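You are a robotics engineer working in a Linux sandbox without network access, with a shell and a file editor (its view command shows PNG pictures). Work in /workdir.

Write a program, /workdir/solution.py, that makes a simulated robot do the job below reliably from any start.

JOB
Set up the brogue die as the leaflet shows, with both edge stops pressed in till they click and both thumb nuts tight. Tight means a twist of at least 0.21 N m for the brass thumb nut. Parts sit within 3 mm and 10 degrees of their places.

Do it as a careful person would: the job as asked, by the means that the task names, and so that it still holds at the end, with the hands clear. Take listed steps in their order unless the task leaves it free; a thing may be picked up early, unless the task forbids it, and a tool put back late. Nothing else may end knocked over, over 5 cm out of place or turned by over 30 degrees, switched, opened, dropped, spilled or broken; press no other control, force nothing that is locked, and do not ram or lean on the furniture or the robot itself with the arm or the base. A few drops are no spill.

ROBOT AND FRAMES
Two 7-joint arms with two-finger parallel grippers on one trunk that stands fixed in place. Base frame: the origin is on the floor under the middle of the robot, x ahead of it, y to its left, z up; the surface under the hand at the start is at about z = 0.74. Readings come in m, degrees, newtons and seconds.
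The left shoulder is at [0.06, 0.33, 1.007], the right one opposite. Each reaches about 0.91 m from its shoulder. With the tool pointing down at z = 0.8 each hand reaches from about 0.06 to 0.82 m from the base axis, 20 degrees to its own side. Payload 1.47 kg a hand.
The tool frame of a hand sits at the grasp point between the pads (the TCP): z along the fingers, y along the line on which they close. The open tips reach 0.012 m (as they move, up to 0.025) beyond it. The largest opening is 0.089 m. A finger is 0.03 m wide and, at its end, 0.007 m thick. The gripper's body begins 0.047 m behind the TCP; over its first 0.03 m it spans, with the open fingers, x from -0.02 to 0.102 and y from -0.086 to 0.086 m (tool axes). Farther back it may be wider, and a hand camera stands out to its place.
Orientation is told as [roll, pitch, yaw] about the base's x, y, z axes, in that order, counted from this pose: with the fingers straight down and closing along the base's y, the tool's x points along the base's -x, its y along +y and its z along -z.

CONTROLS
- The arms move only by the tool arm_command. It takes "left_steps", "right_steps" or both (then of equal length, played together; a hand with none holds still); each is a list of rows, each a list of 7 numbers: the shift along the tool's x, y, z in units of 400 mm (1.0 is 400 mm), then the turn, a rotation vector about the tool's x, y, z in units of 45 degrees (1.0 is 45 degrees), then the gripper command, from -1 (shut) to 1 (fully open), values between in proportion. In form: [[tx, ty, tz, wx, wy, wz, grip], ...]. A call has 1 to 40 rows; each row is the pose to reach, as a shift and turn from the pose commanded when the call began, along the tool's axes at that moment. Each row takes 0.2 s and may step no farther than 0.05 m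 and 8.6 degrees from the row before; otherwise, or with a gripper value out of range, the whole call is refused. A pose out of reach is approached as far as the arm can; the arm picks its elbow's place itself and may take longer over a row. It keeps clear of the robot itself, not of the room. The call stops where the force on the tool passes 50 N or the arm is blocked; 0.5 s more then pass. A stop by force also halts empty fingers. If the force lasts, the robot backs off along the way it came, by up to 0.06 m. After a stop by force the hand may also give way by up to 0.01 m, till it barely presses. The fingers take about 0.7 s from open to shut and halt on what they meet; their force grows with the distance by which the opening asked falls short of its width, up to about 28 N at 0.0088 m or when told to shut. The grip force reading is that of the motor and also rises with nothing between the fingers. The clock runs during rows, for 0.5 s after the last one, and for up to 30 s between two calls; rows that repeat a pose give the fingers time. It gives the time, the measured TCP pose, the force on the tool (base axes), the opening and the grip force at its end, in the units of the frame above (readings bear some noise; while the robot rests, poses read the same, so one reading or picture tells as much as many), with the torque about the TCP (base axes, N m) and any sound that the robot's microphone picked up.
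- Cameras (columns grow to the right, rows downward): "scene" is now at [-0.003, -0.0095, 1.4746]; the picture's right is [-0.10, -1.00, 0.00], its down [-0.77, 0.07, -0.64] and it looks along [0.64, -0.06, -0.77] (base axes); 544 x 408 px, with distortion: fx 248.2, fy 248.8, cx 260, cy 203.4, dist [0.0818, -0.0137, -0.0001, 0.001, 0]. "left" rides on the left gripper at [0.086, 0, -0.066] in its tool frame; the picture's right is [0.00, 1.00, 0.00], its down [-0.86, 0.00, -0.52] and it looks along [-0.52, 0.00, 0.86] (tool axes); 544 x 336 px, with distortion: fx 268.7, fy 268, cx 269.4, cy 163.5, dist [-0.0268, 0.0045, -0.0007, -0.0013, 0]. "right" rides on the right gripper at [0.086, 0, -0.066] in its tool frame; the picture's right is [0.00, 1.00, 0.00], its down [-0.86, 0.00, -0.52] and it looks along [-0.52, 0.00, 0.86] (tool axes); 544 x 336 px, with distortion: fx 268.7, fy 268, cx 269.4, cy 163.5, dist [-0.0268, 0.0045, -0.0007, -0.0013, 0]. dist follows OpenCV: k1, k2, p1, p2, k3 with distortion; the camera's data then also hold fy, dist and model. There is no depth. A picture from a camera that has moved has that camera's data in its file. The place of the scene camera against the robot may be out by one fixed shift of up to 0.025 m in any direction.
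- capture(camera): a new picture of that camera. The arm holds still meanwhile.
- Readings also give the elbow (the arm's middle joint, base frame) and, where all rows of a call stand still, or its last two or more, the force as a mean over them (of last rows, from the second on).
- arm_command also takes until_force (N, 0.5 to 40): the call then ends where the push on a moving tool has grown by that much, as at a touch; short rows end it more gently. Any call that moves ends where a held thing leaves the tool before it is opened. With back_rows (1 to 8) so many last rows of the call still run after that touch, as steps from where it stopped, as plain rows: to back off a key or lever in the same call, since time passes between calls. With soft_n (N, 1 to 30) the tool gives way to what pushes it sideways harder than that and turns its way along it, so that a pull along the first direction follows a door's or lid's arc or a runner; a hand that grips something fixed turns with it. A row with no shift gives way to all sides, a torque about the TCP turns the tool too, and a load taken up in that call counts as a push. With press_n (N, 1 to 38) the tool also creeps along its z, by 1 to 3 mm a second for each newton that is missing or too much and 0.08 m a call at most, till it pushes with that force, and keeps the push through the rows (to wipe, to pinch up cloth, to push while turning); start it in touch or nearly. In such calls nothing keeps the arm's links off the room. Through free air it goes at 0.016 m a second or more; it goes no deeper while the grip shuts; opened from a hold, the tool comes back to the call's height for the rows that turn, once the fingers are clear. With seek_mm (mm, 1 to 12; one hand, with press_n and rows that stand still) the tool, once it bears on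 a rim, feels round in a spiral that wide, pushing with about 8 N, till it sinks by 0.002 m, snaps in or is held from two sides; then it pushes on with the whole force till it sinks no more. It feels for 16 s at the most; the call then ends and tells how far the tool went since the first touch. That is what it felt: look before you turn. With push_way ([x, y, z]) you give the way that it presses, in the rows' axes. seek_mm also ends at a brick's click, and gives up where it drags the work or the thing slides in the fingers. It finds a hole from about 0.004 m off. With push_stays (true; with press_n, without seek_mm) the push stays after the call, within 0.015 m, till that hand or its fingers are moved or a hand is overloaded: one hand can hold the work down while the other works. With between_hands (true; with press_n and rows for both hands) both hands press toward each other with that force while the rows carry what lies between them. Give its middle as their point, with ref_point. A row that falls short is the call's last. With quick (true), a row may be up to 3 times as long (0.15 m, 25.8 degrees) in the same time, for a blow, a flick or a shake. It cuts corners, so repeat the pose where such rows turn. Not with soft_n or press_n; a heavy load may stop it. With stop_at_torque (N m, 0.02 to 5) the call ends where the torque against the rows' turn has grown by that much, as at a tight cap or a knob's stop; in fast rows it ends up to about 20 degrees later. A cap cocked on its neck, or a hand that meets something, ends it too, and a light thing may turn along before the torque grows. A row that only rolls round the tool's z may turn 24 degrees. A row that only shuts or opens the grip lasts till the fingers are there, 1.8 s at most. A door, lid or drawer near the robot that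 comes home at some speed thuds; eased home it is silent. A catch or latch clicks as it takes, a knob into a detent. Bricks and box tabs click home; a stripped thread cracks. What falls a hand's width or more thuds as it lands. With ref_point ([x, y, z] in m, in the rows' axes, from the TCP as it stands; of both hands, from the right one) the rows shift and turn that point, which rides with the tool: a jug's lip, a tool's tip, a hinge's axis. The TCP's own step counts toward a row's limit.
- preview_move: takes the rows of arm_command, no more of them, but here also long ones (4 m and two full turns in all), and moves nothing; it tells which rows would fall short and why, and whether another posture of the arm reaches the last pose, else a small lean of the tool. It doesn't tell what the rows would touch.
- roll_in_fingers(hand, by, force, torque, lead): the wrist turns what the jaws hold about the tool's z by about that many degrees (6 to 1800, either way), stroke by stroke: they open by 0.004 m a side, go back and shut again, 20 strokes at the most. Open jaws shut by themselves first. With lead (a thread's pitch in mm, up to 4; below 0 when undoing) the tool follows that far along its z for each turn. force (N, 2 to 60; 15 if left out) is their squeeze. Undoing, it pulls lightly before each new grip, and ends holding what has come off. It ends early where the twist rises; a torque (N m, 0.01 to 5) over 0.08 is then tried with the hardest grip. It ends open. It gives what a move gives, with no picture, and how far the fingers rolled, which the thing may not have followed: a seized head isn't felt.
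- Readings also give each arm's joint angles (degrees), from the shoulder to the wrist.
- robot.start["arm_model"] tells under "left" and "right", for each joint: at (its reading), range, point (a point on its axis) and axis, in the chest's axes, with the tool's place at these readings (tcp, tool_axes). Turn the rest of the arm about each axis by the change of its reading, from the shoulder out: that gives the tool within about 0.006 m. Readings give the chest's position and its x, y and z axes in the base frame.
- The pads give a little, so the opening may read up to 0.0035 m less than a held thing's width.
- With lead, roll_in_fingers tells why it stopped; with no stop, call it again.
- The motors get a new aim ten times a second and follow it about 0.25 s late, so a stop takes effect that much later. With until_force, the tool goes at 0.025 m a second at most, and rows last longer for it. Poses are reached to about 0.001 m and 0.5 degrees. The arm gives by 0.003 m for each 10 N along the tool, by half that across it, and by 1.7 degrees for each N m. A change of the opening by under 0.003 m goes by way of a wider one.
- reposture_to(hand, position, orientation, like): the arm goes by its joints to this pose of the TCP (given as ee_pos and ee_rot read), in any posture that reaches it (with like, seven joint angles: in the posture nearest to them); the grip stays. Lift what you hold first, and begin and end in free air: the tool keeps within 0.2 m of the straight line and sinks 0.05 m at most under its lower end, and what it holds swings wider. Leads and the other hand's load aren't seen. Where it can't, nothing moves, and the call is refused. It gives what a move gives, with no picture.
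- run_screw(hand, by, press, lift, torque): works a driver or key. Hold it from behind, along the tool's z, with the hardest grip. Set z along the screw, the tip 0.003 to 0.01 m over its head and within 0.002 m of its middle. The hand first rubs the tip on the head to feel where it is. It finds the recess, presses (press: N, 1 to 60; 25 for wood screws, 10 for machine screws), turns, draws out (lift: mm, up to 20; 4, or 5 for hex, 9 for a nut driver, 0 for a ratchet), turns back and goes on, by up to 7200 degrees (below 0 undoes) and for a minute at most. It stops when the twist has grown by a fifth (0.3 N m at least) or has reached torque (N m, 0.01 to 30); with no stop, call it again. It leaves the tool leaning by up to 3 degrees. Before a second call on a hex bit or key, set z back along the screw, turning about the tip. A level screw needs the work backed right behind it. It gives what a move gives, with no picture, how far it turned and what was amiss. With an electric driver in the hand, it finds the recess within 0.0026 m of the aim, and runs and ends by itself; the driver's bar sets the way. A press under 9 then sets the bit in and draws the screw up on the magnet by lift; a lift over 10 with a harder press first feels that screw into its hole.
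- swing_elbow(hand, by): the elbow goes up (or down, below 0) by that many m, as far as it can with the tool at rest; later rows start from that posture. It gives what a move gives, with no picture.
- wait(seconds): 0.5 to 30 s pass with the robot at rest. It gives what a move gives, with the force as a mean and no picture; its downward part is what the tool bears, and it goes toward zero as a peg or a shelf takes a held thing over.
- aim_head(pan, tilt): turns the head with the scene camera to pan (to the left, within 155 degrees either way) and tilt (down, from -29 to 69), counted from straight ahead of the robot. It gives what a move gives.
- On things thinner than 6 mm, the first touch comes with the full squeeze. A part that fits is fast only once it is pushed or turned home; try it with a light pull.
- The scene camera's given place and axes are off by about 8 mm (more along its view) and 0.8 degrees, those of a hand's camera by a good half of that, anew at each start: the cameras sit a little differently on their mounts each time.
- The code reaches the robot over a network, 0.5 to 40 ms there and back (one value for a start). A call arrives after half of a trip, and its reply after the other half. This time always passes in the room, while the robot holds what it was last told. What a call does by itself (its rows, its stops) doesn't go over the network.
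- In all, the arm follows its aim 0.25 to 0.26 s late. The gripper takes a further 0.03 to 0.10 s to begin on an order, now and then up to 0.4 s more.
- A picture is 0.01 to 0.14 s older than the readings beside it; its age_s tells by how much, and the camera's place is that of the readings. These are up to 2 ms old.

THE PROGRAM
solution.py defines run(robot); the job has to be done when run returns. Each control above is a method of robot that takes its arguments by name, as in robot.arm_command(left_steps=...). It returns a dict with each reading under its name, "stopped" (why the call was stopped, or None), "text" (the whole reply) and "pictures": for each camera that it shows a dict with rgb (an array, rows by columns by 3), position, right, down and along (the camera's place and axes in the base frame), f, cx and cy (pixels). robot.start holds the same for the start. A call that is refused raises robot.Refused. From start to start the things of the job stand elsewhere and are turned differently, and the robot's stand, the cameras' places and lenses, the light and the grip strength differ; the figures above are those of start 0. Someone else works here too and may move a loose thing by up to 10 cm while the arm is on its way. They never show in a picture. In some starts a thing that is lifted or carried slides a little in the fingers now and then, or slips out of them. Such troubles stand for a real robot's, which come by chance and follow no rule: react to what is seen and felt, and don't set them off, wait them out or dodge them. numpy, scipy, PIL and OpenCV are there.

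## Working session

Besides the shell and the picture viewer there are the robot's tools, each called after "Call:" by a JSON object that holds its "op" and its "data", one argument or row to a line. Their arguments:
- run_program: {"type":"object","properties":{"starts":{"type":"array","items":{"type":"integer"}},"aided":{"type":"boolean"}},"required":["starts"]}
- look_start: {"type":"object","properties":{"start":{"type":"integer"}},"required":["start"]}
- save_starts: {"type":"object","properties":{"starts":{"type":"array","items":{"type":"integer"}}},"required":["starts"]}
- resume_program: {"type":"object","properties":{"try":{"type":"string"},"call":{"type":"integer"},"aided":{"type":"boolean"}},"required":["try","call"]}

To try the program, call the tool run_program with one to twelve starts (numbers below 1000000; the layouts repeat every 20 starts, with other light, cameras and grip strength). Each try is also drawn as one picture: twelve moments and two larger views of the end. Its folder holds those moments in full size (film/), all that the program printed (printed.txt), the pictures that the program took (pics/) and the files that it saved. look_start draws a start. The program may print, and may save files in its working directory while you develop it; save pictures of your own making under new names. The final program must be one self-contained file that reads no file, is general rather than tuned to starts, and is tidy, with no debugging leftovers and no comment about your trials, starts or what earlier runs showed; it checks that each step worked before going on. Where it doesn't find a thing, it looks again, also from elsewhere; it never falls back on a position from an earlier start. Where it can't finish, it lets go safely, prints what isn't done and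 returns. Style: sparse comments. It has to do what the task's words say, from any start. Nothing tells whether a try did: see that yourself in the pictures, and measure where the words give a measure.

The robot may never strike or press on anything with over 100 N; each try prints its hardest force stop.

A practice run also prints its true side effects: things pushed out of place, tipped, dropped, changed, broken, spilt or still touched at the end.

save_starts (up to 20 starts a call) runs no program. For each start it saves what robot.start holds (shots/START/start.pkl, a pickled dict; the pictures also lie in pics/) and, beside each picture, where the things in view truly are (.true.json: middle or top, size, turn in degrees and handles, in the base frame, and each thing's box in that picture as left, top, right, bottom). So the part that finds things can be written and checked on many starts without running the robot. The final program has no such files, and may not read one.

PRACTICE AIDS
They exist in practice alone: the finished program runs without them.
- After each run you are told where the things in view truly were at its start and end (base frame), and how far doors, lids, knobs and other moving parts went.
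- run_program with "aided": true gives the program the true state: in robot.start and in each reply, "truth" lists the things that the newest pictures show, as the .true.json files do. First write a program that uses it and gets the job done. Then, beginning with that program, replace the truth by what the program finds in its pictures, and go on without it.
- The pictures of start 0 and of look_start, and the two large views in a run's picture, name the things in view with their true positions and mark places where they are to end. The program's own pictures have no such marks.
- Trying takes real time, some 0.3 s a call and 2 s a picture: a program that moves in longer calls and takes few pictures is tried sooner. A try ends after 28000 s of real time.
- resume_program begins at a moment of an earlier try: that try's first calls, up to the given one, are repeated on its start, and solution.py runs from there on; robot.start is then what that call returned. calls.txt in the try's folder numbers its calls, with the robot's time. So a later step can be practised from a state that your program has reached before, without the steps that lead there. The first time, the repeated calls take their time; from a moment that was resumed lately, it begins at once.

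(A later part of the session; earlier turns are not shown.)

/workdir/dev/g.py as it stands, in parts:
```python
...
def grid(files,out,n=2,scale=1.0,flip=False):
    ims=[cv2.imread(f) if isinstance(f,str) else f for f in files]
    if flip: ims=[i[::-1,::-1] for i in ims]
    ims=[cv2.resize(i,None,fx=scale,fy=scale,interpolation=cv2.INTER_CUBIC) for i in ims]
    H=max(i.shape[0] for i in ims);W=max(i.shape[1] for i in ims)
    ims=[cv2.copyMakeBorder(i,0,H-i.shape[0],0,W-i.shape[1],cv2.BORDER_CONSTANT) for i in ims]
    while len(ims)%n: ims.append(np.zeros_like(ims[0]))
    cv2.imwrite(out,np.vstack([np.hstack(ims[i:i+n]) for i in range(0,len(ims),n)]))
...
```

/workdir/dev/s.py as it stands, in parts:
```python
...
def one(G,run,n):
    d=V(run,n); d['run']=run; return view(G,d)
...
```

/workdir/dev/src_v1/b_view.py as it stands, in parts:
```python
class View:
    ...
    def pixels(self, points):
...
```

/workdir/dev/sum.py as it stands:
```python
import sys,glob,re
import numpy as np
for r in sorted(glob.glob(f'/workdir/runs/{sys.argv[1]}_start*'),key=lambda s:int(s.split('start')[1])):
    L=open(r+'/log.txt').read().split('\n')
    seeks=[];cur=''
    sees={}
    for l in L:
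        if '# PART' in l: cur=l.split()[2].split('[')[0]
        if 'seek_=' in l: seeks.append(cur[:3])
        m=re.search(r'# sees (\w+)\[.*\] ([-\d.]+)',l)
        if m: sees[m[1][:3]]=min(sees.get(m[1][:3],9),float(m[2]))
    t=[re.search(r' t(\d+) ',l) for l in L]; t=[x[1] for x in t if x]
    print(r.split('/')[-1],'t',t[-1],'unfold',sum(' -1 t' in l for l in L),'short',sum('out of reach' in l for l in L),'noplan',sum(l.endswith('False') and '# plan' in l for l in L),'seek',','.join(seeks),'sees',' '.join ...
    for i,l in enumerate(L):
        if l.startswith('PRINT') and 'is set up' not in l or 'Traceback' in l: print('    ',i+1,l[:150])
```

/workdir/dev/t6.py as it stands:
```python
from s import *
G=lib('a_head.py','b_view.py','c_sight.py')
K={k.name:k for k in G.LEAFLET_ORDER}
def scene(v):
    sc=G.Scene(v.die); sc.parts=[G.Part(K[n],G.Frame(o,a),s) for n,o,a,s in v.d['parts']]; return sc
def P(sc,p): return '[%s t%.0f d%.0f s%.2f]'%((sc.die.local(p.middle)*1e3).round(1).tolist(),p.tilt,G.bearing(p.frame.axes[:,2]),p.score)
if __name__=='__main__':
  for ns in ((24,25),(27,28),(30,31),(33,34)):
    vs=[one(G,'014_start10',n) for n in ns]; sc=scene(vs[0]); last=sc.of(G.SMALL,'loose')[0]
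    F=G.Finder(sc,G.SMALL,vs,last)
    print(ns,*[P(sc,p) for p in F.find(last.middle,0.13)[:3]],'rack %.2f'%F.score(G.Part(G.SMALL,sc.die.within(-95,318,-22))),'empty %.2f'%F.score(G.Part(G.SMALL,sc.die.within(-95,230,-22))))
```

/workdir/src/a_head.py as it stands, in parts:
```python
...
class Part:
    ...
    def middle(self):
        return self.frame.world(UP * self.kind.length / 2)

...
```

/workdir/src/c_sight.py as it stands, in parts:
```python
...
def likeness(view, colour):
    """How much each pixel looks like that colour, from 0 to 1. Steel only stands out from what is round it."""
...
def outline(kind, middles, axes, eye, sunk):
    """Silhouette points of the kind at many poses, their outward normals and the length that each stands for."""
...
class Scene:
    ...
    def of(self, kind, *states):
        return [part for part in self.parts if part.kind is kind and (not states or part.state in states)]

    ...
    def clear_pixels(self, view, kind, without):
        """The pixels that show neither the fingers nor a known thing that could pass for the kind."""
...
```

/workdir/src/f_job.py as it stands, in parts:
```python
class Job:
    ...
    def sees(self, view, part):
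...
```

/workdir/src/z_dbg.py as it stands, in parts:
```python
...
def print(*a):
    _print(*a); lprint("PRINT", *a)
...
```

```bash
cd /workdir; python3 dev/sum.py 016; grep -n "# \|pic\|PRINT" runs/016_start29/log.txt | awk -F: '$1>280' | cut -c1-190 | sed 's/  */ /g' | head -70
```

```text
016_start21 t 1274 unfold 17 short 0 noplan 3 seek sma,thu,thu sees sma0.54 lar0.74 dia0.38 spr0.76 thu0.65 nut 0.65/0.44 0.60/0.32 0.64/0.44 roll 11 244 266
     281 PRINT large punch: it slipped out of the fingers; looking again
016_start24 t 1325 unfold 10 short 0 noplan 7 seek sma,sma,sma,lar,edg,edg,str,thu sees sma0.57 lar0.73 dia0.30 spr0.58 thu0.30 nut 0.69/0.42 0.65/0.41 0.69/0.40 roll 11 11 17
     356 PRINT edge stop: it did not click; looking again
     391 PRINT edge stop: the fingers did not shut on it; looking again
016_start28 t 1168 unfold 10 short 0 noplan 7 seek  sees sma0.62 lar0.75 dia0.35 spr0.77 thu0.42 nut 0.64/0.45 0.65/0.45 0.63/0.42 roll 11 11 118
016_start29 t 718 unfold 16 short 0 noplan 0 seek  sees sma0.50 lar0.72 dia0.20 spr0.00 nut roll
     294 PRINT diamond punch: it is not in its place; looking again
     366 PRINT spring: it is not in its place; looking again
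     407 PRINT spring: it is not in its place; looking again
     464 PRINT Stopped: a spring lies where it cannot be gripped. Not done: spring, stripper plate, thumb nut, tightening the thumb nuts.
016_start36 t 1284 unfold 12 short 1 noplan 2 seek sma,lar,edg,thu sees sma0.62 lar0.73 dia0.45 spr0.68 thu0.00 nut 0.62/0.40 0.61/0.46 0.62/0.42 roll 21 11 2
     479 PRINT thumb nut: it is no longer where it was; looking again
     523 PRINT thumb nut: it slipped out of the fingers; looking again
016_start38 t 1094 unfold 11 short 0 noplan 27 seek thu,thu sees sma0.52 lar0.70 dia0.54 spr0.82 thu0.64 nut 0.64/0.45 0.61/0.47 0.61/0.41 roll 1 21 2
292: pic 033 check
293: # sees diamond[-0.0,-88.0,10.0 tilt0 dir0 s0.91 loose] 0.20
294:PRINT diamond punch: it is not in its place; looking again
297: pic 034 near
299: pic 035 near
300: # examine diamond[-0.0,-88.0,10.0 tilt0 dir0 s0.79 seated] diamond[0.4,-106.5,5.5 tilt90 dir79 s0.14 loose] diamond[-118.0,-87.6,2.5 tilt90 dir86 s0.12 loose]
301: # PART diamond[-40.0,318.0,2.5 tilt0 dir0 s0.95 stored] (0, 88)
302: # plan seat left cost 28 h-0 l35 -> h-45 l35 [ 0. 88. 0.] open 15.5 12 True
314: pic 036 check
315: # sees diamond[0.0,88.0,10.0 tilt0 dir0 s0.95 loose] 0.24
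316: # PART edge[45.0,-228.0,5.0 tilt0 dir0 s1.00 stored] (37, 66)
320: # plan seat right cost 19 h15 l35 -> h-0 l35 [37. 66. 0.] open 23.0 21 True
332: # PART edge[45.0,-292.0,5.0 tilt0 dir0 s0.99 stored] (37, -66)
333: # plan seat right cost 8 h-0 l35 -> h-0 l35 [ 37. -66. 0.] open 23.0 12 True
345: pic 037 near
347: pic 038 near
348: # examine spring[71.8,-354.6,-8.0 tilt0 dir0 s0.97 loose]
349: # PART spring[71.8,-354.6,-8.0 tilt0 dir0 s0.97 loose] (0, -115)
350: # plan seat right cost 7 h0 l35 -> h-0 l35 [ 0. -115. 51.] open 35.0 15 True
352: pic 039 hover
353: # sees spring[71.8,-354.6,-8.0 tilt0 dir0 s0.97 loose] 0.99
364: pic 040 check
365: # sees spring[0.0,-115.0,14.0 tilt0 dir0 s0.97 loose] 0.11
366:PRINT spring: it is not in its place; looking again
368: pic 041 near
370: pic 042 near
371: # examine spring[151.3,-327.3,-25.5 tilt90 dir-177 s0.97 loose]
372: # PART spring[151.3,-327.3,-25.5 tilt90 dir-177 s0.97 loose] (0, -115)
373: # plan lay right cost 50 h3 l60 -> h-0 l-30 [ -90. -320. -22.] open 35.0 1 True
375: pic 043 hover
376: # sees spring[151.3,-327.3,-25.5 tilt90 dir-177 s0.97 loose] 1.00
384: pic 044 near
386: pic 045 near
387: # examine spring[-90.3,-320.5,-8.0 tilt0 dir0 s0.98 loose]
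388: # PART spring[-90.3,-320.5,-8.0 tilt0 dir0 s0.98 loose] (0, -115)
389: # plan seat right cost 14 h75 l35 -> h-0 l35 [ 0. -115. 51.] open 35.0 15 True
391: pic 046 hover
392: # sees spring[-90.3,-320.5,-8.0 tilt0 dir0 s0.98 loose] 0.99
405: pic 047 check
406: # sees spring[0.0,-115.0,14.0 tilt0 dir0 s0.98 loose] 0.00
407:PRINT spring: it is not in its place; looking again
409: pic 048 near
411: pic 049 near
412: # examine spring[2.8,-101.0,16.4 tilt16 dir-130 s0.40 loose] spring[11.8,-125.9,16.9 tilt21 dir173 s0.39 loose] spring[22.2,-142.1,0.0 tilt90 dir33 s0.09 loose]
414: pic 050 scan
415: # search spring[5.9,-125.5,10.5 tilt90 dir84 s0.24 loose] spring[-0.0,115.0,14.0 tilt0 dir0 s0.00 seated]
420: pic 051 scan
421: # search spring[9.0,-93.9,10.5 tilt90 dir141 s0.47 loose] spring[-8.0,-90.3,10.5 tilt90 dir60 s0.11 loose] spring[-0.0,115.0,14.0 tilt0 dir0 s0.00 seated]
423: pic 052 near
425: pic 053 near
426: # examine spring[14.8,-145.1,-11.5 tilt90 dir-176 s0.23 loose] spring[10.0,-129.0,10.5 tilt90 dir77 s0.21 loose] spring[-0.6,-101.0,10.5 tilt90 dir48 s0.16 loose]
428: pic 054 scan
429: # search spring[-0.0,115.0,14.0 tilt0 dir0 s0.00 seated] spring[0.0,-115.0,14.0 tilt0 dir0 s-0.24 seated]
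432: pic 055 scan
433: # search spring[4.5,-154.8,-8.0 tilt0 dir0 s0.61 loose] spring[-0.0,115.0,14.0 tilt0 dir0 s0.00 seated] spring[0.0,-115.0,14.0 tilt0 dir0 s-0.24 seated]
436: pic 056 near
441: pic 057 near
442: # examine spring[-2.4,-92.5,10.5 tilt90 dir60 s0.23 loose] spring[14.0,-120.8,10.5 tilt90 dir110 s0.16 loose]
444: pic 058 scan
445: # search spring[-0.0,115.0,14.0 tilt0 dir0 s0.00 seated] spring[0.0,-115.0,14.0 tilt0 dir0 s-0.24 seated]
448: pic 059 scan
449: # search spring[37.1,-156.6,-11.5 tilt90 dir130 s0.38 loose] spring[21.8,-131.7,10.5 tilt90 dir27 s0.24 loose] spring[-0.0,115.0,14.0 tilt0 dir0 s0.00 seated]
452: pic 060 near
454: pic 061 near
455: # examine spring[-2.2,-94.7,14.0 tilt0 dir0 s0.30 loose] spring[0.0,-115.0,14.0 tilt0 dir0 s-0.24 seated]
458: pic 062 scan
459: # search spring[-0.0,115.0,14.0 tilt0 dir0 s0.00 seated] spring[0.0,-115.0,14.0 tilt0 dir0 s-0.24 seated]
461: pic 063 scan
462: # search spring[-0.0,115.0,14.0 tilt0 dir0 s0.00 seated] spring[0.0,-115.0,14.0 tilt0 dir0 s-0.24 seated]
463: # PART spring[2.8,-101.0,16.4 tilt16 dir-130 s0.40 loose] (0, -115)
```

```bash
cd /workdir/dev; cat > ov.py <<'E'
from t6 import *
def overlay(R,n,kind=None,scale=1.0,like=False):
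    v=one(G,R,n); sc=scene(v); im=v.rgb[...,::-1].copy()
    if like:
        k=kind; last=(sc.of(k,'loose') or [None])
        last=min(last,key=lambda p:0 if p is None else np.linalg.norm(p.middle-sc.die.origin))
        im=cv2.cvtColor((G.likeness(v,k.colour)*200*(.5+.5*sc.clear_pixels(v,k,last))+55*sc.clear_pixels(v,k,last)).astype(np.uint8),cv2.COLOR_GRAY2BGR)
    im=cv2.resize(im,None,fx=scale,fy=scale,interpolation=cv2.INTER_CUBIC)
    for p in sc.parts:
        if p.kind is kind and v.sees(p.middle,-20):
            for q in v.pixels(G.outline(p.kind,p.middle[None],p.frame.axes[:,2][None],v.position,0)[0][0]): cv2.circle(im,tuple(int(round((t+.5)*scale-.5)) for t in q),1,(0,255,0),-1)
    cv2.putText(im,R+' '+v.d['name'],(3,14),0,.5,(0,255,255)); return im
E
python3 -c "
from ov import *
R='016_start29'
grid([overlay(R,40,G.SPRING,1.2),overlay(R,33,G.DIAMOND,1.2),overlay(R,40,G.SPRING,1.2,1),overlay(R,33,G.DIAMOND,1.2,1)],'v.png',2)"; sed -n 354,363p ../runs/016_start29/log.txt | sed 's/^ *//' | cut -c1-200
```

```text
271 r 9 t559 p 700.4,-334.0,793.0 h0 l35 e -0.6,0.9,-0.2 a0.0 F 0.3,0.7,-0.1 T0.01 w34.4/35.0 q-4,64,-2,-57 until=8 
272 r 2 t560 p 700.4,-334.0,792.9 h0 l35 e -0.6,0.9,-0.3 a0.0 F -0.4,-0.4,-0.9 T-0.01 w20.6/0.0 q-4,64,-2,-57  
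273 r 15 t564 p 627.0,-94.4,890.9 h-0 l35 e -1.9,0.7,-0.1 a0.1 F 0.0,-0.3,-0.2 T0.00 w20.6/0.0 q-57,34,12,5  
274 r 3 t565 p 629.5,-95.3,891.1 h0 l35 e 0.6,-0.2,0.1 a0.1 F -0.2,0.3,0.3 T0.06 w20.6/0.0 q-56,34,12,4  
275 r 6 t566 p 631.0,-95.6,869.0 h-0 l35 e 2.1,-0.5,-0.0 a0.1 F -0.3,0.0,0.3 T0.02 w20.6/0.0 q-51,36,10,3 until=8 
276 r 3 t568 p 628.9,-94.9,869.3 h0 l35 e -0.0,0.2,0.3 a0.1 F -0.2,-1.0,0.5 T-0.01 w20.6/0.0 q-52,36,10,4  
277 r 7 t570 p 628.3,-94.3,850.9 h-0 l35 e -0.6,0.8,7.9 a0.1 F -0.6,-0.5,1.6 T-0.02 w20.6/0.0 q-48,38,7,3 until=8 ['stopped in row 7 (right): touch']
278 r 2 t571 p 628.0,-95.3,851.2 h-0 l35 e -0.9,-0.2,0.3 a0.1 F 0.4,1.5,-0.1 T0.00 w28.0/28.0 q-48,38,7,3  
279 r 7 t573 p 628.5,-95.1,882.3 h-0 l35 e -0.4,0.0,-0.6 a0.1 F -0.3,-0.9,-0.6 T0.03 w28.0/28.0 q-54,34,11,5  
280 r 17 t577 p 509.1,-134.8,865.9 h90 l30 e -0.4,0.2,0.3 a0.1 F -0.5,0.9,-0.3 T-0.02 w88.4/89.0 q-9,46,45,-110  
```

View /workdir/dev/v.png

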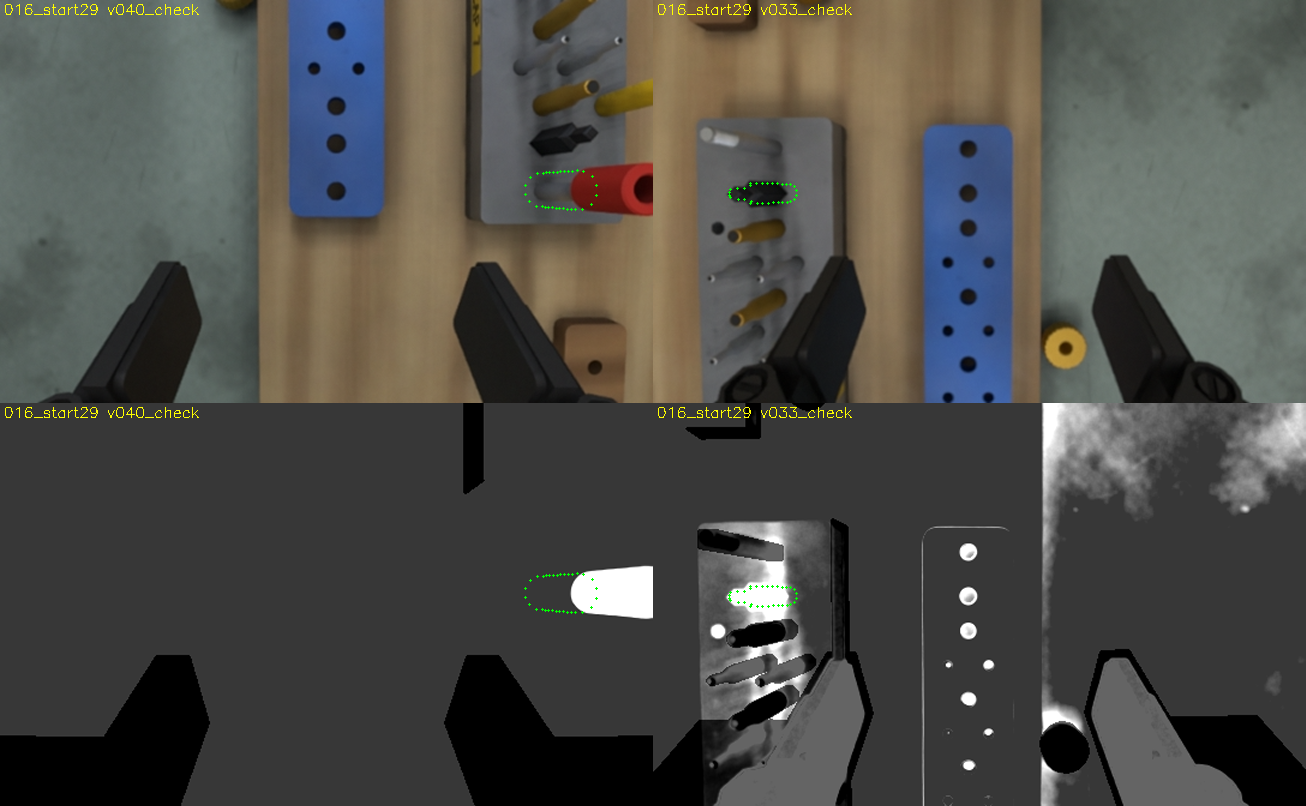

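```bash
cd /workdir; f(){ sed 's/^ *//; s/ F \([^ ]*\) / F\1 /; s/the twist at the wrist rose to the torque asked for/TQ/; s/the torque grew by the amount asked/tq/' | cut -c1-${1:-180}; }; for s in 21 28; do echo == $s; grep "rolled\|stop_=\|nut down" runs/016_start$s/log.txt | f; done; echo == 24; sed -n 338,400p runs/016_start24/log.txt | grep -v "pic " | f 230
```

```text
== 21
400 r 0 t838 p 635.3,-145.9,843.3 h-162 l0 e 0.0,0.0,0.0 a0.0 F1.0,-0.8,-0.8 T-0.02 w43.9/43.9 q-25,18,56,169  ['fingers rolled: 720.0', 'strokes: 5']
402 r 0 t887 p 635.0,-145.9,841.5 h-163 l1 e 0.0,0.0,0.0 a0.0 F0.1,0.9,0.2 T-0.02 w44.2/44.2 q-26,18,58,170  ['fingers rolled: 720.0', 'strokes: 5']
404 r 0 t936 p 635.6,-145.9,839.2 h-163 l0 e 0.0,0.0,0.0 a0.0 F-0.3,-0.2,0.3 T0.03 w44.2/44.2 q-26,19,57,169  ['fingers rolled: 720.0', 'strokes: 5']
406 r 0 t958 p 635.8,-145.7,839.7 h-9 l0 e 0.0,0.0,0.0 a0.0 F-0.2,1.2,0.8 T0.01 w44.2/44.2 q2,-1,54,28  ['fingers rolled: 11.0', 'strokes: 2', 'stopped: TQ']
408 r 14 t963 p 635.5,-145.7,839.7 h-11 l1 e -0.3,0.0,0.0 a2.7 F-0.7,-1.1,0.7 T-0.09 w28.9/0.0 q1,-1,54,29 stop_=0.25 ['stopped in row 9 (right): tq =']
# nut down 0.65 up 0.44 True
417 l 0 t1021 p 634.6,86.1,846.1 h156 l0 e 0.0,0.0,0.0 a0.0 F-0.1,-0.1,0.0 T-0.01 w44.9/44.9 q37,-28,62,-164  ['fingers rolled: 720.0', 'strokes: 5']
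419 l 0 t1071 p 634.5,86.2,844.7 h156 l-0 e 0.0,0.0,0.0 a0.0 F-0.2,-0.1,0.8 T-0.01 w44.2/44.2 q38,-29,62,-164  ['fingers rolled: 720.0', 'strokes: 5']
421 l 0 t1120 p 635.1,86.3,841.8 h156 l1 e 0.0,0.0,0.0 a0.0 F-0.7,0.7,0.4 T-0.02 w44.2/44.2 q38,-29,63,-165  ['fingers rolled: 720.0', 'strokes: 5']
423 l 0 t1177 p 634.9,87.1,842.3 h76 l-0 e 0.0,0.0,0.0 a0.0 F-0.2,-0.1,0.5 T0.01 w44.2/44.2 q-4,3,57,97  ['fingers rolled: 244.0', 'strokes: 7', 'stopped: TQ']
425 l 14 t1180 p 634.9,87.1,842.3 h76 l-0 e 0.0,0.0,0.0 a4.0 F-0.3,0.3,0.3 T0.01 w29.1/0.0 q-4,3,57,97 stop_=0.25 ['stopped in row 4 (left): tq =']
# nut down 0.60 up 0.32 True
434 r 0 t1258 p 634.6,-146.9,839.8 h74 l0 e 0.0,0.0,0.0 a0.0 F0.2,-0.5,0.0 T0.03 w44.5/44.5 q32,-22,57,-43  ['fingers rolled: 266.0', 'strokes: 9', 'stopped: TQ']
436 r 14 t1260 p 634.6,-146.8,839.9 h74 l0 e 0.0,0.1,0.1 a4.0 F-0.7,-0.3,-0.7 T-0.04 w29.3/0.0 q32,-22,57,-43 stop_=0.25 ['stopped in row 4 (right): tq =']
# nut down 0.64 up 0.44 True
== 28
354 r 0 t748 p 684.6,-196.1,845.2 h-168 l-0 e 0.0,0.0,0.0 a0.0 F-0.1,-0.3,-0.1 T-0.01 w44.5/44.5 q-35,27,63,165  ['fingers rolled: 720.0', 'strokes: 5']
356 r 0 t806 p 684.9,-196.1,842.7 h12 l-0 e 0.0,0.0,0.0 a0.0 F-0.2,-0.6,-1.1 T0.01 w44.5/44.5 q3,-2,60,1  ['fingers rolled: 720.0', 'strokes: 6']
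358 r 0 t856 p 685.0,-196.2,841.6 h11 l0 e 0.0,0.0,0.0 a0.0 F0.7,0.1,0.4 T0.00 w44.5/44.5 q4,-3,59,2  ['fingers rolled: 720.0', 'strokes: 6']
360 r 0 t869 p 685.1,-196.1,841.5 h-10 l0 e 0.0,0.0,0.0 a0.0 F-0.1,-0.2,-1.0 T0.02 w44.5/44.5 q0,-0,59,22  ['fingers rolled: 11.0', 'strokes: 2', 'stopped: TQ']
362 r 14 t872 p 685.1,-196.1,841.5 h-10 l0 e 0.0,0.0,0.0 a3.9 F0.3,0.1,0.2 T0.01 w29.3/0.0 q0,-0,59,22 stop_=0.25 ['stopped in row 4 (right): tq =']
# nut down 0.64 up 0.45 True
371 l 0 t940 p 685.2,36.1,845.1 h-25 l-0 e 0.0,0.0,0.0 a0.0 F0.1,0.5,-0.3 T-0.01 w44.9/44.9 q1,-1,70,0  ['fingers rolled: 720.0', 'strokes: 6']
373 l 0 t990 p 684.6,35.5,843.0 h-26 l-0 e 0.0,0.0,0.0 a0.0 F0.2,-0.3,0.3 T0.02 w44.3/44.3 q2,-2,70,1  ['fingers rolled: 720.0', 'strokes: 6']
375 l 0 t1039 p 684.3,36.3,840.6 h-26 l-1 e 0.0,0.0,0.0 a0.0 F0.3,1.1,-0.3 T-0.01 w44.3/44.3 q3,-2,70,-0  ['fingers rolled: 720.0', 'strokes: 6']
377 l 0 t1052 p 685.4,35.6,840.6 h-43 l0 e 0.0,0.0,0.0 a0.0 F-0.7,0.2,0.4 T-0.01 w44.3/44.3 q6,-5,69,-16  ['fingers rolled: 11.0', 'strokes: 2', 'stopped: TQ']
379 l 14 t1055 p 685.4,35.6,840.7 h-44 l0 e 0.0,0.0,0.1 a3.8 F1.4,0.2,0.6 T0.04 w29.2/0.0 q6,-5,69,-16 stop_=0.25 ['stopped in row 4 (left): tq =']
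# nut down 0.65 up 0.45 True
388 r 0 t1127 p 684.6,-196.8,838.1 h-110 l1 e 0.0,0.0,0.0 a0.0 F0.1,0.3,0.1 T0.03 w44.6/44.6 q-15,11,59,116  ['fingers rolled: 720.0', 'strokes: 7']
390 r 0 t1154 p 685.0,-196.4,837.7 h-39 l0 e 0.0,0.0,0.0 a0.0 F0.5,0.8,0.6 T0.00 w44.4/44.4 q-3,2,59,50  ['fingers rolled: 118.0', 'strokes: 3', 'stopped: TQ']
392 r 14 t1157 p 684.9,-196.4,837.7 h-39 l-0 e -0.1,0.0,0.0 a3.7 F0.7,0.8,-0.1 T-0.04 w28.8/0.0 q-3,2,59,50 stop_=0.25 ['stopped in row 3 (right): tq =']
# nut down 0.63 up 0.42 True
== 24
258 r 2 t545 p 718.9,-13.4,828.5 h0 l30 e -0.0,-0.2,-10.8 a0.3 F1.0,-0.9,1.4 T0.02 w12.6/0.0 q-12,-15,24,43 press=8 seek_=4 ['the right tool went since the first touch: [-0.0001, -0.0002, -0.0008]', 'heard: snap', 'stopped in row 
259 r 2 t546 p 718.9,-13.5,828.5 h0 l30 e 0.0,-0.1,0.0 a0.0 F-0.9,-0.2,0.7 T0.02 w16.8/16.5 q-12,-15,24,43  
260 r 7 t548 p 719.2,-13.5,861.2 h-0 l30 e 0.3,-0.1,0.7 a0.1 F-0.4,0.4,-0.2 T-0.05 w16.8/16.5 q-12,-15,27,42  
# PART edge[45.0,-292.0,5.0 tilt0 dir0 s1.02 stored] (37, -66)
# plan seat right cost 6 h0 l35 -> h0 l35 [ 37. -66.   0.] open 23.0 12 True
262 r 16 t552 p 726.5,-369.4,853.0 h0 l35 e 1.1,1.8,-0.4 a0.0 F0.4,0.3,0.0 T-0.01 w23.0/23.0 q7,-5,3,-1  
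263 r 3 t553 p 725.2,-371.9,853.4 h0 l35 e -0.2,-0.7,0.0 a0.0 F0.7,-0.1,0.4 T-0.01 w23.0/23.0 q8,-5,3,-2  
264 r 9 t556 p 724.8,-372.4,819.6 h0 l35 e -0.6,-1.2,1.2 a0.0 F0.4,-0.3,0.6 T-0.02 w23.0/23.0 q6,-5,-1,-1 until=8 
265 r 2 t557 p 724.8,-372.3,819.5 h0 l35 e -0.6,-1.1,1.1 a0.0 F0.3,0.1,0.3 T0.03 w13.1/0.0 q6,-5,-1,-1  
266 r 19 t561 p 715.6,-146.4,866.1 h0 l35 e -0.8,-1.2,-0.5 a0.0 F0.3,0.6,-0.2 T-0.01 w12.6/0.0 q-13,-21,10,38  
267 r 6 t563 p 715.1,-147.8,845.0 h0 l35 e -1.3,-2.6,0.4 a0.0 F-0.8,-0.1,0.2 T0.02 w12.6/0.0 q-14,-22,7,39 until=8 
268 r 3 t564 p 716.2,-144.5,844.9 h0 l35 e -0.2,0.7,0.3 a0.0 F0.5,0.2,0.5 T0.00 w12.6/0.0 q-14,-22,8,39  
269 r 4 t566 p 716.6,-143.6,840.4 h0 l35 e 0.2,1.6,7.8 a0.0 F-0.4,0.2,1.2 T0.01 w12.6/0.0 q-14,-22,7,39 until=8 ['stopped in row 4 (right): touch']
270 r 2 t575 p 720.1,-147.4,828.8 h0 l36 e 3.7,-2.2,-11.6 a1.5 F-0.8,0.9,1.9 T0.00 w12.6/0.0 q-13,-21,4,39 press=8 seek_=4 ['the right tool went since the first touch: [0.0028, -0.0034, -0.0113]', 'stopped in row 2 (right): it san
271 r 3 t576 p 721.9,-147.0,828.1 h0 l36 e 1.8,0.4,9.3 a0.7 F-2.6,0.0,11.2 T-0.01 w12.6/0.0 q-14,-21,3,39 until=18 
272 r 3 t578 p 723.4,-146.8,827.5 h0 l37 e 3.3,0.6,18.7 a1.2 F-6.8,-2.6,23.2 T0.02 w12.6/0.0 q-15,-21,2,40 until=26 
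273 r 3 t579 p 725.1,-146.7,818.2 h0 l37 e 5.0,0.7,19.4 a1.4 F-2.6,-1.3,23.0 T0.05 w12.6/0.0 q-15,-21,1,40 until=34 
274 r 2 t580 p 725.3,-146.6,818.3 h0 l37 e 5.2,0.8,14.5 a1.2 F-0.2,-1.2,17.0 T-0.02 w12.6/0.0 q-15,-21,1,40 until=4 
PRINT edge stop: it did not click; looking again
275 r 20 t584 p 725.7,-372.3,843.8 h0 l35 e 0.3,-1.1,0.4 a0.2 F-0.1,-0.5,-0.7 T0.03 w12.6/0.0 q7,-4,2,-2  
276 r 7 t586 p 725.9,-371.1,818.9 h-0 l35 e 0.5,0.1,0.5 a0.2 F-1.1,0.3,1.6 T0.00 w12.6/0.0 q6,-4,-1,-2 until=4 
277 r 2 t587 p 726.1,-371.2,817.9 h-0 l35 e 0.7,0.0,-0.5 a0.2 F0.5,0.4,0.4 T0.01 w22.7/23.0 q6,-4,-1,-2  
278 r 7 t589 p 725.7,-371.3,849.6 h-0 l35 e 0.3,-0.1,-0.8 a0.2 F0.1,-0.9,0.1 T0.02 w22.7/23.0 q7,-4,3,-2  
279 r 8 t591 p 673.3,-422.3,883.9 h-4 l35 e 0.2,0.3,-1.1 a0.1 F0.7,-0.1,0.3 T0.00 w88.2/89.0 q12,-0,3,-7  
281 r 6 t593 p 679.7,-310.7,884.1 h-4 l35 e -0.2,2.1,-0.9 a0.1 F0.0,0.5,-0.3 T-0.01 w88.2/89.0 q-8,-9,3,15  
# examine edge[75.5,-294.6,-7.0 tilt109 dir-5 s0.83 loose] edge[58.6,-294.0,-3.5 tilt90 dir1 s0.36 loose] edge[92.6,-296.0,-15.5 tilt90 dir-5 s0.36 loose]
# PART edge[75.5,-294.6,-7.0 tilt109 dir-5 s0.83 loose] (37, -66)
# plan lay right cost 46 h-5 l45 -> h-70 l64 [-219. -135.  -30.] open 23.0 9 True
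284 r 10 t600 p 755.3,-371.8,825.8 h-4 l45 e -0.5,1.5,0.9 a0.1 F0.9,0.2,-0.5 T0.02 w23.1/23.0 q-4,-8,-14,10  
285 r 3 t601 p 756.4,-373.8,824.9 h-4 l45 e 0.6,-0.5,0.0 a0.1 F-0.3,-1.1,-0.4 T-0.01 w23.1/23.0 q-4,-8,-14,10  
286 r 9 t603 p 757.2,-374.4,788.4 h-4 l45 e 1.4,-1.1,-1.5 a0.1 F-0.4,-1.2,-0.7 T0.03 w23.1/23.0 q-5,-7,-18,10 until=8 
287 r 2 t604 p 757.1,-374.4,788.3 h-4 l45 e 1.3,-1.1,-1.6 a0.1 F-0.4,-0.7,0.7 T0.02 w12.7/0.0 q-5,-7,-18,10  
288 r 24 t610 p 473.0,-232.5,787.6 h-70 l64 e 1.3,-2.0,-1.1 a0.2 F0.4,0.1,-0.2 T0.02 w12.7/0.0 q-73,36,55,86  
289 r 8 t612 p 472.2,-232.8,764.4 h-70 l64 e 0.5,-2.3,5.7 a0.2 F-0.9,-1.1,0.8 T0.04 w12.7/0.0 q-70,37,54,88 until=4 ['stopped in row 8 (right): touch']
290 r 2 t613 p 472.2,-232.8,764.5 h-70 l64 e 0.5,-2.3,0.1 a0.2 F-0.4,0.0,-0.1 T-0.03 w17.0/16.5 q-70,37,54,88  
291 r 7 t615 p 472.9,-232.7,796.1 h-70 l64 e 1.2,-2.2,-0.3 a0.2 F0.3,1.2,-0.5 T-0.03 w17.0/16.5 q-74,35,55,86  
292 r 7 t617 p 472.3,-232.5,876.7 h-70 l64 e 0.6,-2.0,-0.3 a0.3 F-0.1,-0.5,-0.3 T0.03 w88.9/89.0 q-84,30,58,80  
293 r 7 t619 p 481.9,-331.4,1045.4 h-70 l64 e 1.8,-1.4,-1.7 a0.1 F0.1,-0.1,-0.3 T-0.01 w88.9/89.0 q-106,20,52,60  
294 r -1 t623 p 450.2,-330.1,1027.6 h-0 l-0 e 0.1,-0.1,0.5 a0.1 F-0.5,0.3,-0.4 T-0.01 w88.9/89.0 q0,0,73,-0  
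295 r 8 t625 p 433.8,-304.9,885.1 h12 l35 e 0.8,0.2,0.1 a0.3 F0.1,-0.1,0.2 T0.01 w88.9/89.0 q-14,10,-2,-20  
297 r 6 t627 p 409.6,-196.0,884.6 h12 l35 e -0.0,1.6,-0.4 a0.3 F0.6,0.6,-0.4 T0.00 w88.9/89.0 q23,14,-2,4  
# examine edge[-207.3,-162.2,-29.5 tilt90 dir-69 s0.96 loose] edge[-199.9,-181.8,-29.5 tilt90 dir111 s0.53 loose] edge[-213.5,-147.2,-29.5 tilt90 dir-68 s0.46 loose]
# PART edge[-207.3,-162.2,-29.5 tilt90 dir-69 s0.96 loose] (37, -66)
# plan store right cost 17 h-69 l-20 -> h0 l70 [  45. -228.  -10.] open 23.0 19 True
300 r 21 t635 p 481.7,-253.5,803.4 h-69 l-20 e -0.4,-0.1,-0.0 a0.3 F-0.9,-0.2,0.3 T0.01 w23.2/23.0 q38,14,43,61  
301 r 9 t637 p 481.8,-253.2,768.8 h-70 l-20 e -0.3,0.2,0.4 a0.1 F0.6,-0.2,0.4 T0.04 w23.2/23.0 q36,11,37,62 until=8 
302 r 2 t638 p 481.7,-253.2,768.8 h-70 l-20 e -0.4,0.2,0.4 a0.1 F-0.6,-0.2,0.7 T0.01 w0.0/0.0 q36,11,37,62  
303 r 2 t639 p 481.7,-253.3,768.8 h-70 l-20 e -0.4,0.1,0.4 a0.1 F-0.4,-0.3,0.2 T0.01 w22.7/23.0 q36,11,37,62  
304 r 7 t641 p 481.8,-252.7,800.5 h-70 l-20 e -0.3,0.7,0.1 a0.1 F0.1,-1.0,0.2 T0.04 w22.7/23.0 q37,14,42,61  
PRINT edge stop: the fingers did not shut on it; looking again
305 r 21 t646 p 435.5,-307.2,885.8 h12 l35 e 0.2,-0.1,0.8 a0.3 F-0.5,-0.1,-0.1 T-0.03 w88.7/89.0 q-7,30,-2,-34  
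307 r 6 t648 p 412.8,-198.8,886.1 h12 l35 e 0.2,0.6,1.1 a0.3 F0.4,-0.1,-0.6 T0.00 w88.7/89.0 q30,32,-1,-9  
# examine edge[-249.0,-87.3,-29.5 tilt90 dir-69 s0.93 loose] edge[-242.4,-107.8,-9.0 tilt0 dir0 s0.54 loose] edge[-253.1,-71.3,-29.5 tilt90 dir99 s0.37 loose]
309 r 5 t652 p 406.4,-238.4,886.1 h23 l35 e -1.0,1.0,1.1 a0.2 F-0.6,0.1,0.7 T0.03 w88.7/89.0 q-5,30,0,-34  
311 r 6 t654 p 365.3,-136.7,884.6 h23 l35 e 1.7,1.8,-0.4 a0.2 F0.2,-0.2,0.1 T0.02 w88.7/89.0 q29,33,-1,-9  
```

```bash
cd /workdir; grep -h "# plan" runs/016_start38/log.txt | cut -c1-100 | sed 's/  */ /g' | head -60; grep -h "heard" runs/016_*/log.txt | grep -o "heard[^']*" | sort | uniq -c; grep -h "^ *270 r" runs/016_start24/log.txt | cut -c150-; grep -h "until=18" runs/016_*/log.txt | cut -c1-170
```

```text
 # plan seat right cost 18 h45 l35 -> h-0 l35 [ 13. -44. 0.] open 18.5 15 True
 # plan seat right cost 28 h45 l35 -> h-0 l35 [13. 0. 0.] open 18.5 24 True
 # plan seat right cost 11 h30 l35 -> h-0 l35 [13. 44. 0.] open 18.5 24 True
 # plan seat right cost 38 h45 l35 -> h-0 l35 [-13. -44. 0.] open 18.5 21 True
 # plan seat right cost 33 h45 l35 -> h-0 l35 [-13. -0. 0.] open 18.5 24 True
 # plan seat left cost 34 h-0 l35 -> h-0 l35 [-13. 44. 0.] open 18.5 24 True
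 # plan seat right cost 38 h45 l35 -> h-0 l35 [ -0. -66. 0.] open 21.5 15 False
 # plan seat right cost 42 h45 l30 -> h-0 l30 [ -0. -66. 0.] open 21.5 15 False
 # plan seat right cost 46 h45 l40 -> h-0 l40 [ -0. -66. 0.] open 21.5 15 False
 # plan seat right cost 50 h45 l25 -> h-0 l25 [ -0. -66. 0.] open 21.5 15 False
 # plan seat right cost 58 h45 l35 -> h-0 l35 [ -0. -66. 0.] open 21.5 15 False
 # plan seat right cost 62 h45 l30 -> h-0 l30 [ -0. -66. 0.] open 21.5 15 False
 # plan seat right cost 66 h45 l40 -> h-0 l40 [ -0. -66. 0.] open 21.5 15 False
 # plan seat right cost 70 h45 l25 -> h-0 l25 [ -0. -66. 0.] open 21.5 15 False
 # plan seat right cost 78 h45 l35 -> h-0 l35 [ -0. -66. 0.] open 21.5 15 False
 # plan seat left cost 82 h-60 l40 -> h-0 l40 [ -0. -66. 0.] open 21.5 15 True
 # plan seat right cost 32 h30 l35 -> h-0 l35 [ 0. -22. 0.] open 21.5 21 False
 # plan seat right cost 37 h30 l30 -> h-0 l30 [ 0. -22. 0.] open 21.5 21 False
 # plan seat right cost 40 h30 l40 -> h-0 l40 [ 0. -22. 0.] open 21.5 21 False
 # plan seat right cost 45 h30 l25 -> h-0 l25 [ 0. -22. 0.] open 21.5 21 False
 # plan seat right cost 53 h30 l35 -> h-0 l35 [ 0. -22. 0.] open 21.5 21 False
 # plan seat left cost 54 h-15 l35 -> h-0 l35 [ 0. -22. 0.] open 21.5 21 True
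 # plan seat right cost 26 h30 l35 -> h-0 l35 [-0. 22. 0.] open 21.5 24 False
 # plan seat right cost 30 h30 l30 -> h-0 l30 [-0. 22. 0.] open 21.5 24 False
 # plan seat left cost 34 h-30 l35 -> h-0 l35 [-0. 22. 0.] open 21.5 24 True
 # plan seat left cost 30 h-15 l35 -> h-0 l35 [ 0. 66. 0.] open 21.5 21 True
 # plan seat right cost 34 h-0 l35 -> h45 l35 [ -0. -88. 0.] open 15.5 18 False
 # plan seat right cost 38 h-0 l30 -> h45 l30 [ -0. -88. 0.] open 15.5 18 False
 # plan seat right cost 42 h-0 l40 -> h45 l40 [ -0. -88. 0.] open 15.5 18 False
 # plan seat right cost 43 h-0 l30 -> h45 l30 [ -0. -88. 0.] open 15.5 18 False
 # plan seat right cost 46 h-0 l25 -> h45 l25 [ -0. -88. 0.] open 15.5 18 False
 # plan seat right cost 51 h-0 l25 -> h45 l25 [ -0. -88. 0.] open 15.5 18 False
 # plan seat right cost 54 h-0 l35 -> h45 l35 [ -0. -88. 0.] open 15.5 18 False
 # plan seat right cost 59 h-0 l35 -> h45 l35 [ -0. -88. 0.] open 15.5 18 False
 # plan seat right cost 62 h-0 l40 -> h45 l40 [ -0. -88. 0.] open 15.5 18 False
 # plan seat right cost 63 h-0 l30 -> h45 l30 [ -0. -88. 0.] open 15.5 18 False
 # plan seat left cost 66 h-0 l35 -> h-45 l35 [ -0. -88. 0.] open 15.5 18 True
 # plan seat left cost 27 h-0 l35 -> h-45 l35 [ 0. 88. 0.] open 15.5 23 True
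 # plan seat right cost 8 h-0 l35 -> h-0 l35 [37. 66. 0.] open 23.0 12 False
 # plan seat right cost 12 h-0 l30 -> h-0 l30 [37. 66. 0.] open 23.0 12 True
 # plan seat right cost 6 h-15 l35 -> h-0 l35 [ 37. -66. 0.] open 23.0 12 True
 # plan seat right cost 4 h0 l35 -> h-0 l35 [ -0. -115. 51.] open 35.0 14 True
 # plan seat right cost 7 h15 l35 -> h-0 l35 [ 0. 115. 51.] open 35.0 6 True
 # plan seat right cost 17 h90 l10 -> h90 l10 [ 0. 0. 51.] open 70.0 12 True
 # plan seat right cost 50 h5 l44 -> h15 l45 [ -0. -115. 51.] open 44.0 8 True
 # plan seat right cost 15 h66 l26 -> h30 l25 [ 0. 115. 51.] open 44.0 18 True
     12 heard: snap
 since the first touch: [0.0028, -0.0034, -0.0113]', 'stopped in row 2 (right): it sank and bears again, or is held from two sides =']
    271 r 3 t554 p 667.8,36.3,828.8 h0 l30 e 0.1,0.2,7.7 a0.4 F -5.4,-3.5,10.0 T-0.03 w12.4/0.0 q-16,-17,24,51 until=18 ['heard: snap']
    284 r 3 t577 p 666.8,-95.6,826.4 h0 l35 e -0.1,0.3,7.5 a0.3 F -7.8,-2.2,9.8 T-0.04 w12.8/0.0 q-21,-31,5,55 until=18 ['heard: snap']
    271 r 3 t576 p 721.9,-147.0,828.1 h0 l36 e 1.8,0.4,9.3 a0.7 F -2.6,0.0,11.2 T-0.01 w12.6/0.0 q-14,-21,3,39 until=18 
    340 r 3 t715 p 717.6,-145.4,829.2 h-0 l35 e 0.4,-0.2,7.6 a0.3 F -2.0,-3.9,9.6 T0.02 w12.5/0.0 q-21,-4,5,26 until=18 ['heard: snap']
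    230 r 3 t478 p 716.9,-13.9,828.5 h0 l30 e -0.2,0.3,7.7 a0.3 F -6.0,-2.9,10.3 T0.01 w12.8/0.0 q-12,-16,23,43 until=18 ['heard: snap']
    241 r 3 t498 p 716.6,-146.2,827.9 h-0 l35 e -0.2,-0.0,7.4 a0.2 F -5.4,-1.7,8.1 T0.03 w12.6/0.0 q-15,-22,5,40 until=18 ['heard: snap']
    250 r 3 t522 p 666.1,86.3,828.6 h0 l35 e -0.7,0.5,7.6 a0.4 F -3.8,0.4,10.7 T0.00 w13.0/0.0 q-53,39,27,23 until=18 ['heard: snap']
    261 r 3 t542 p 666.0,-45.7,827.9 h-0 l35 e -0.3,0.5,7.0 a0.2 F -4.7,-1.4,8.9 T0.02 w13.0/0.0 q-45,41,12,6 until=18 ['heard: snap']
    262 r 3 t545 p 717.7,86.1,828.6 h0 l31 e 0.0,-0.2,7.6 a0.5 F -2.1,-0.2,8.8 T-0.03 w12.9/0.0 q-24,1,34,40 until=18 ['heard: snap']
    265 r 3 t502 p 716.9,-195.7,829.4 h-0 l35 e 0.1,0.0,7.5 a0.2 F -5.3,-1.7,8.9 T0.00 w12.7/0.0 q-14,-12,2,27 until=18 ['heard: snap']
```

```bash
cd /workdir/dev; grep -B1 "sees thumb.*51.0\|sees spring.*,14.0" ../runs/016_start2[48]/log.txt | grep -o "start..\|pic ...\| [0-9.]*$" | tr '\n' ' '; python3 -c "
from ov import *
import re
ims=[]
for R in ('016_start24','016_start28'):
    L=open(f'/workdir/runs/{R}/log.txt').read()
    for n,s in re.findall(r'pic (\d+) check\n  # sees thumb.*\] ([\d.]+)',L):
        if float(s)<.5: ims+= [overlay(R,int(n),G.NUT,1.2),overlay(R,int(n),G.NUT,1.2,1)]
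grid(ims[:4],'v.png',2)"
```

```text
start24 pic 048 start24  0.74 start24 pic 052 start24  0.58 start24 pic 064 start24  0.76 start24 pic 068 start24  0.67 start28 pic 038 start28  0.84 start28 pic 042 start28  0.77 start28 pic 054 start28  0.68 start28 pic 058 start28  0.61 Traceback (most recent call last):
  File "<string>", line 9, in <module>
    grid(ims[:4],'v.png',2)
    ~~~~^^^^^^^^^^^^^^^^^^^
  File "/workdir/dev/g.py", line 6, in grid
    H=max(i.shape[0] for i in ims);W=max(i.shape[1] for i in ims)
ValueError: max() iterable argument is empty
```

View /workdir/dev/v.png

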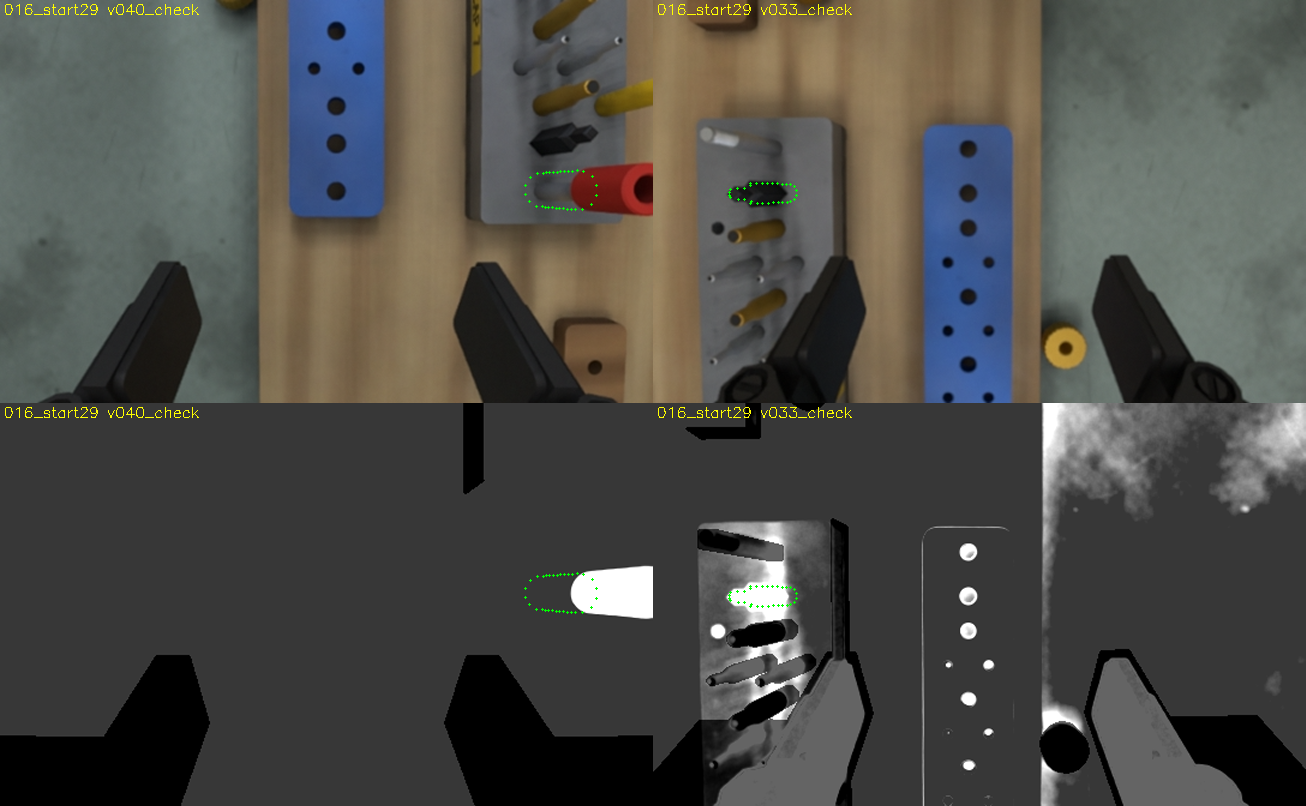

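```bash
cd /workdir/dev; python3 -c "
from ov import *
import re
ims=[]
for R in ('016_start24','016_start28'):
    L=open(f'/workdir/runs/{R}/log.txt').read()
    for n,p,s in re.findall(r'pic (\d+) hover\n  # sees thumb(.*\]) ([\d.]+)',L):
        print(R,n,p,s)
        if float(s)<.5: ims+= [overlay(R,int(n)-1,G.NUT,1.6)[100:420,200:680],overlay(R,int(n),G.NUT,1.6)[200:520,200:680],overlay(R,int(n),G.NUT,1.6,1)[200:520,200:680]]
grid(ims[:6],'v.png',3)"; grep -h "examine thumb" ../runs/016_start2[48]/log.txt | cut -c1-150
```

```text
016_start24 060 [16.5,-384.9,-22.5 tilt21 dir90 s0.72 loose] 0.30
016_start24 063 [-146.1,-319.4,-14.0 tilt0 dir0 s0.82 loose] 0.97
016_start24 067 [-155.0,-265.0,-14.0 tilt0 dir0 s0.83 loose] 0.97
016_start28 050 [-181.3,-295.3,-27.2 tilt5 dir123 s0.75 loose] 0.42
016_start28 053 [-197.9,-240.3,-28.0 tilt0 dir0 s0.90 loose] 0.96
016_start28 057 [-158.6,-231.0,-14.0 tilt0 dir0 s0.82 loose] 0.98
  # examine thumb[16.5,-384.9,-22.5 tilt21 dir90 s0.72 loose]
  # examine thumb[-146.1,-319.4,-14.0 tilt0 dir0 s0.82 loose]
  # examine thumb[-155.0,-265.0,-14.0 tilt0 dir0 s0.83 loose]
  # examine thumb[-181.3,-295.3,-27.2 tilt5 dir123 s0.75 loose]
  # examine thumb[-197.9,-240.3,-28.0 tilt0 dir0 s0.90 loose]
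  # examine thumb[-158.6,-231.0,-14.0 tilt0 dir0 s0.82 loose]
```

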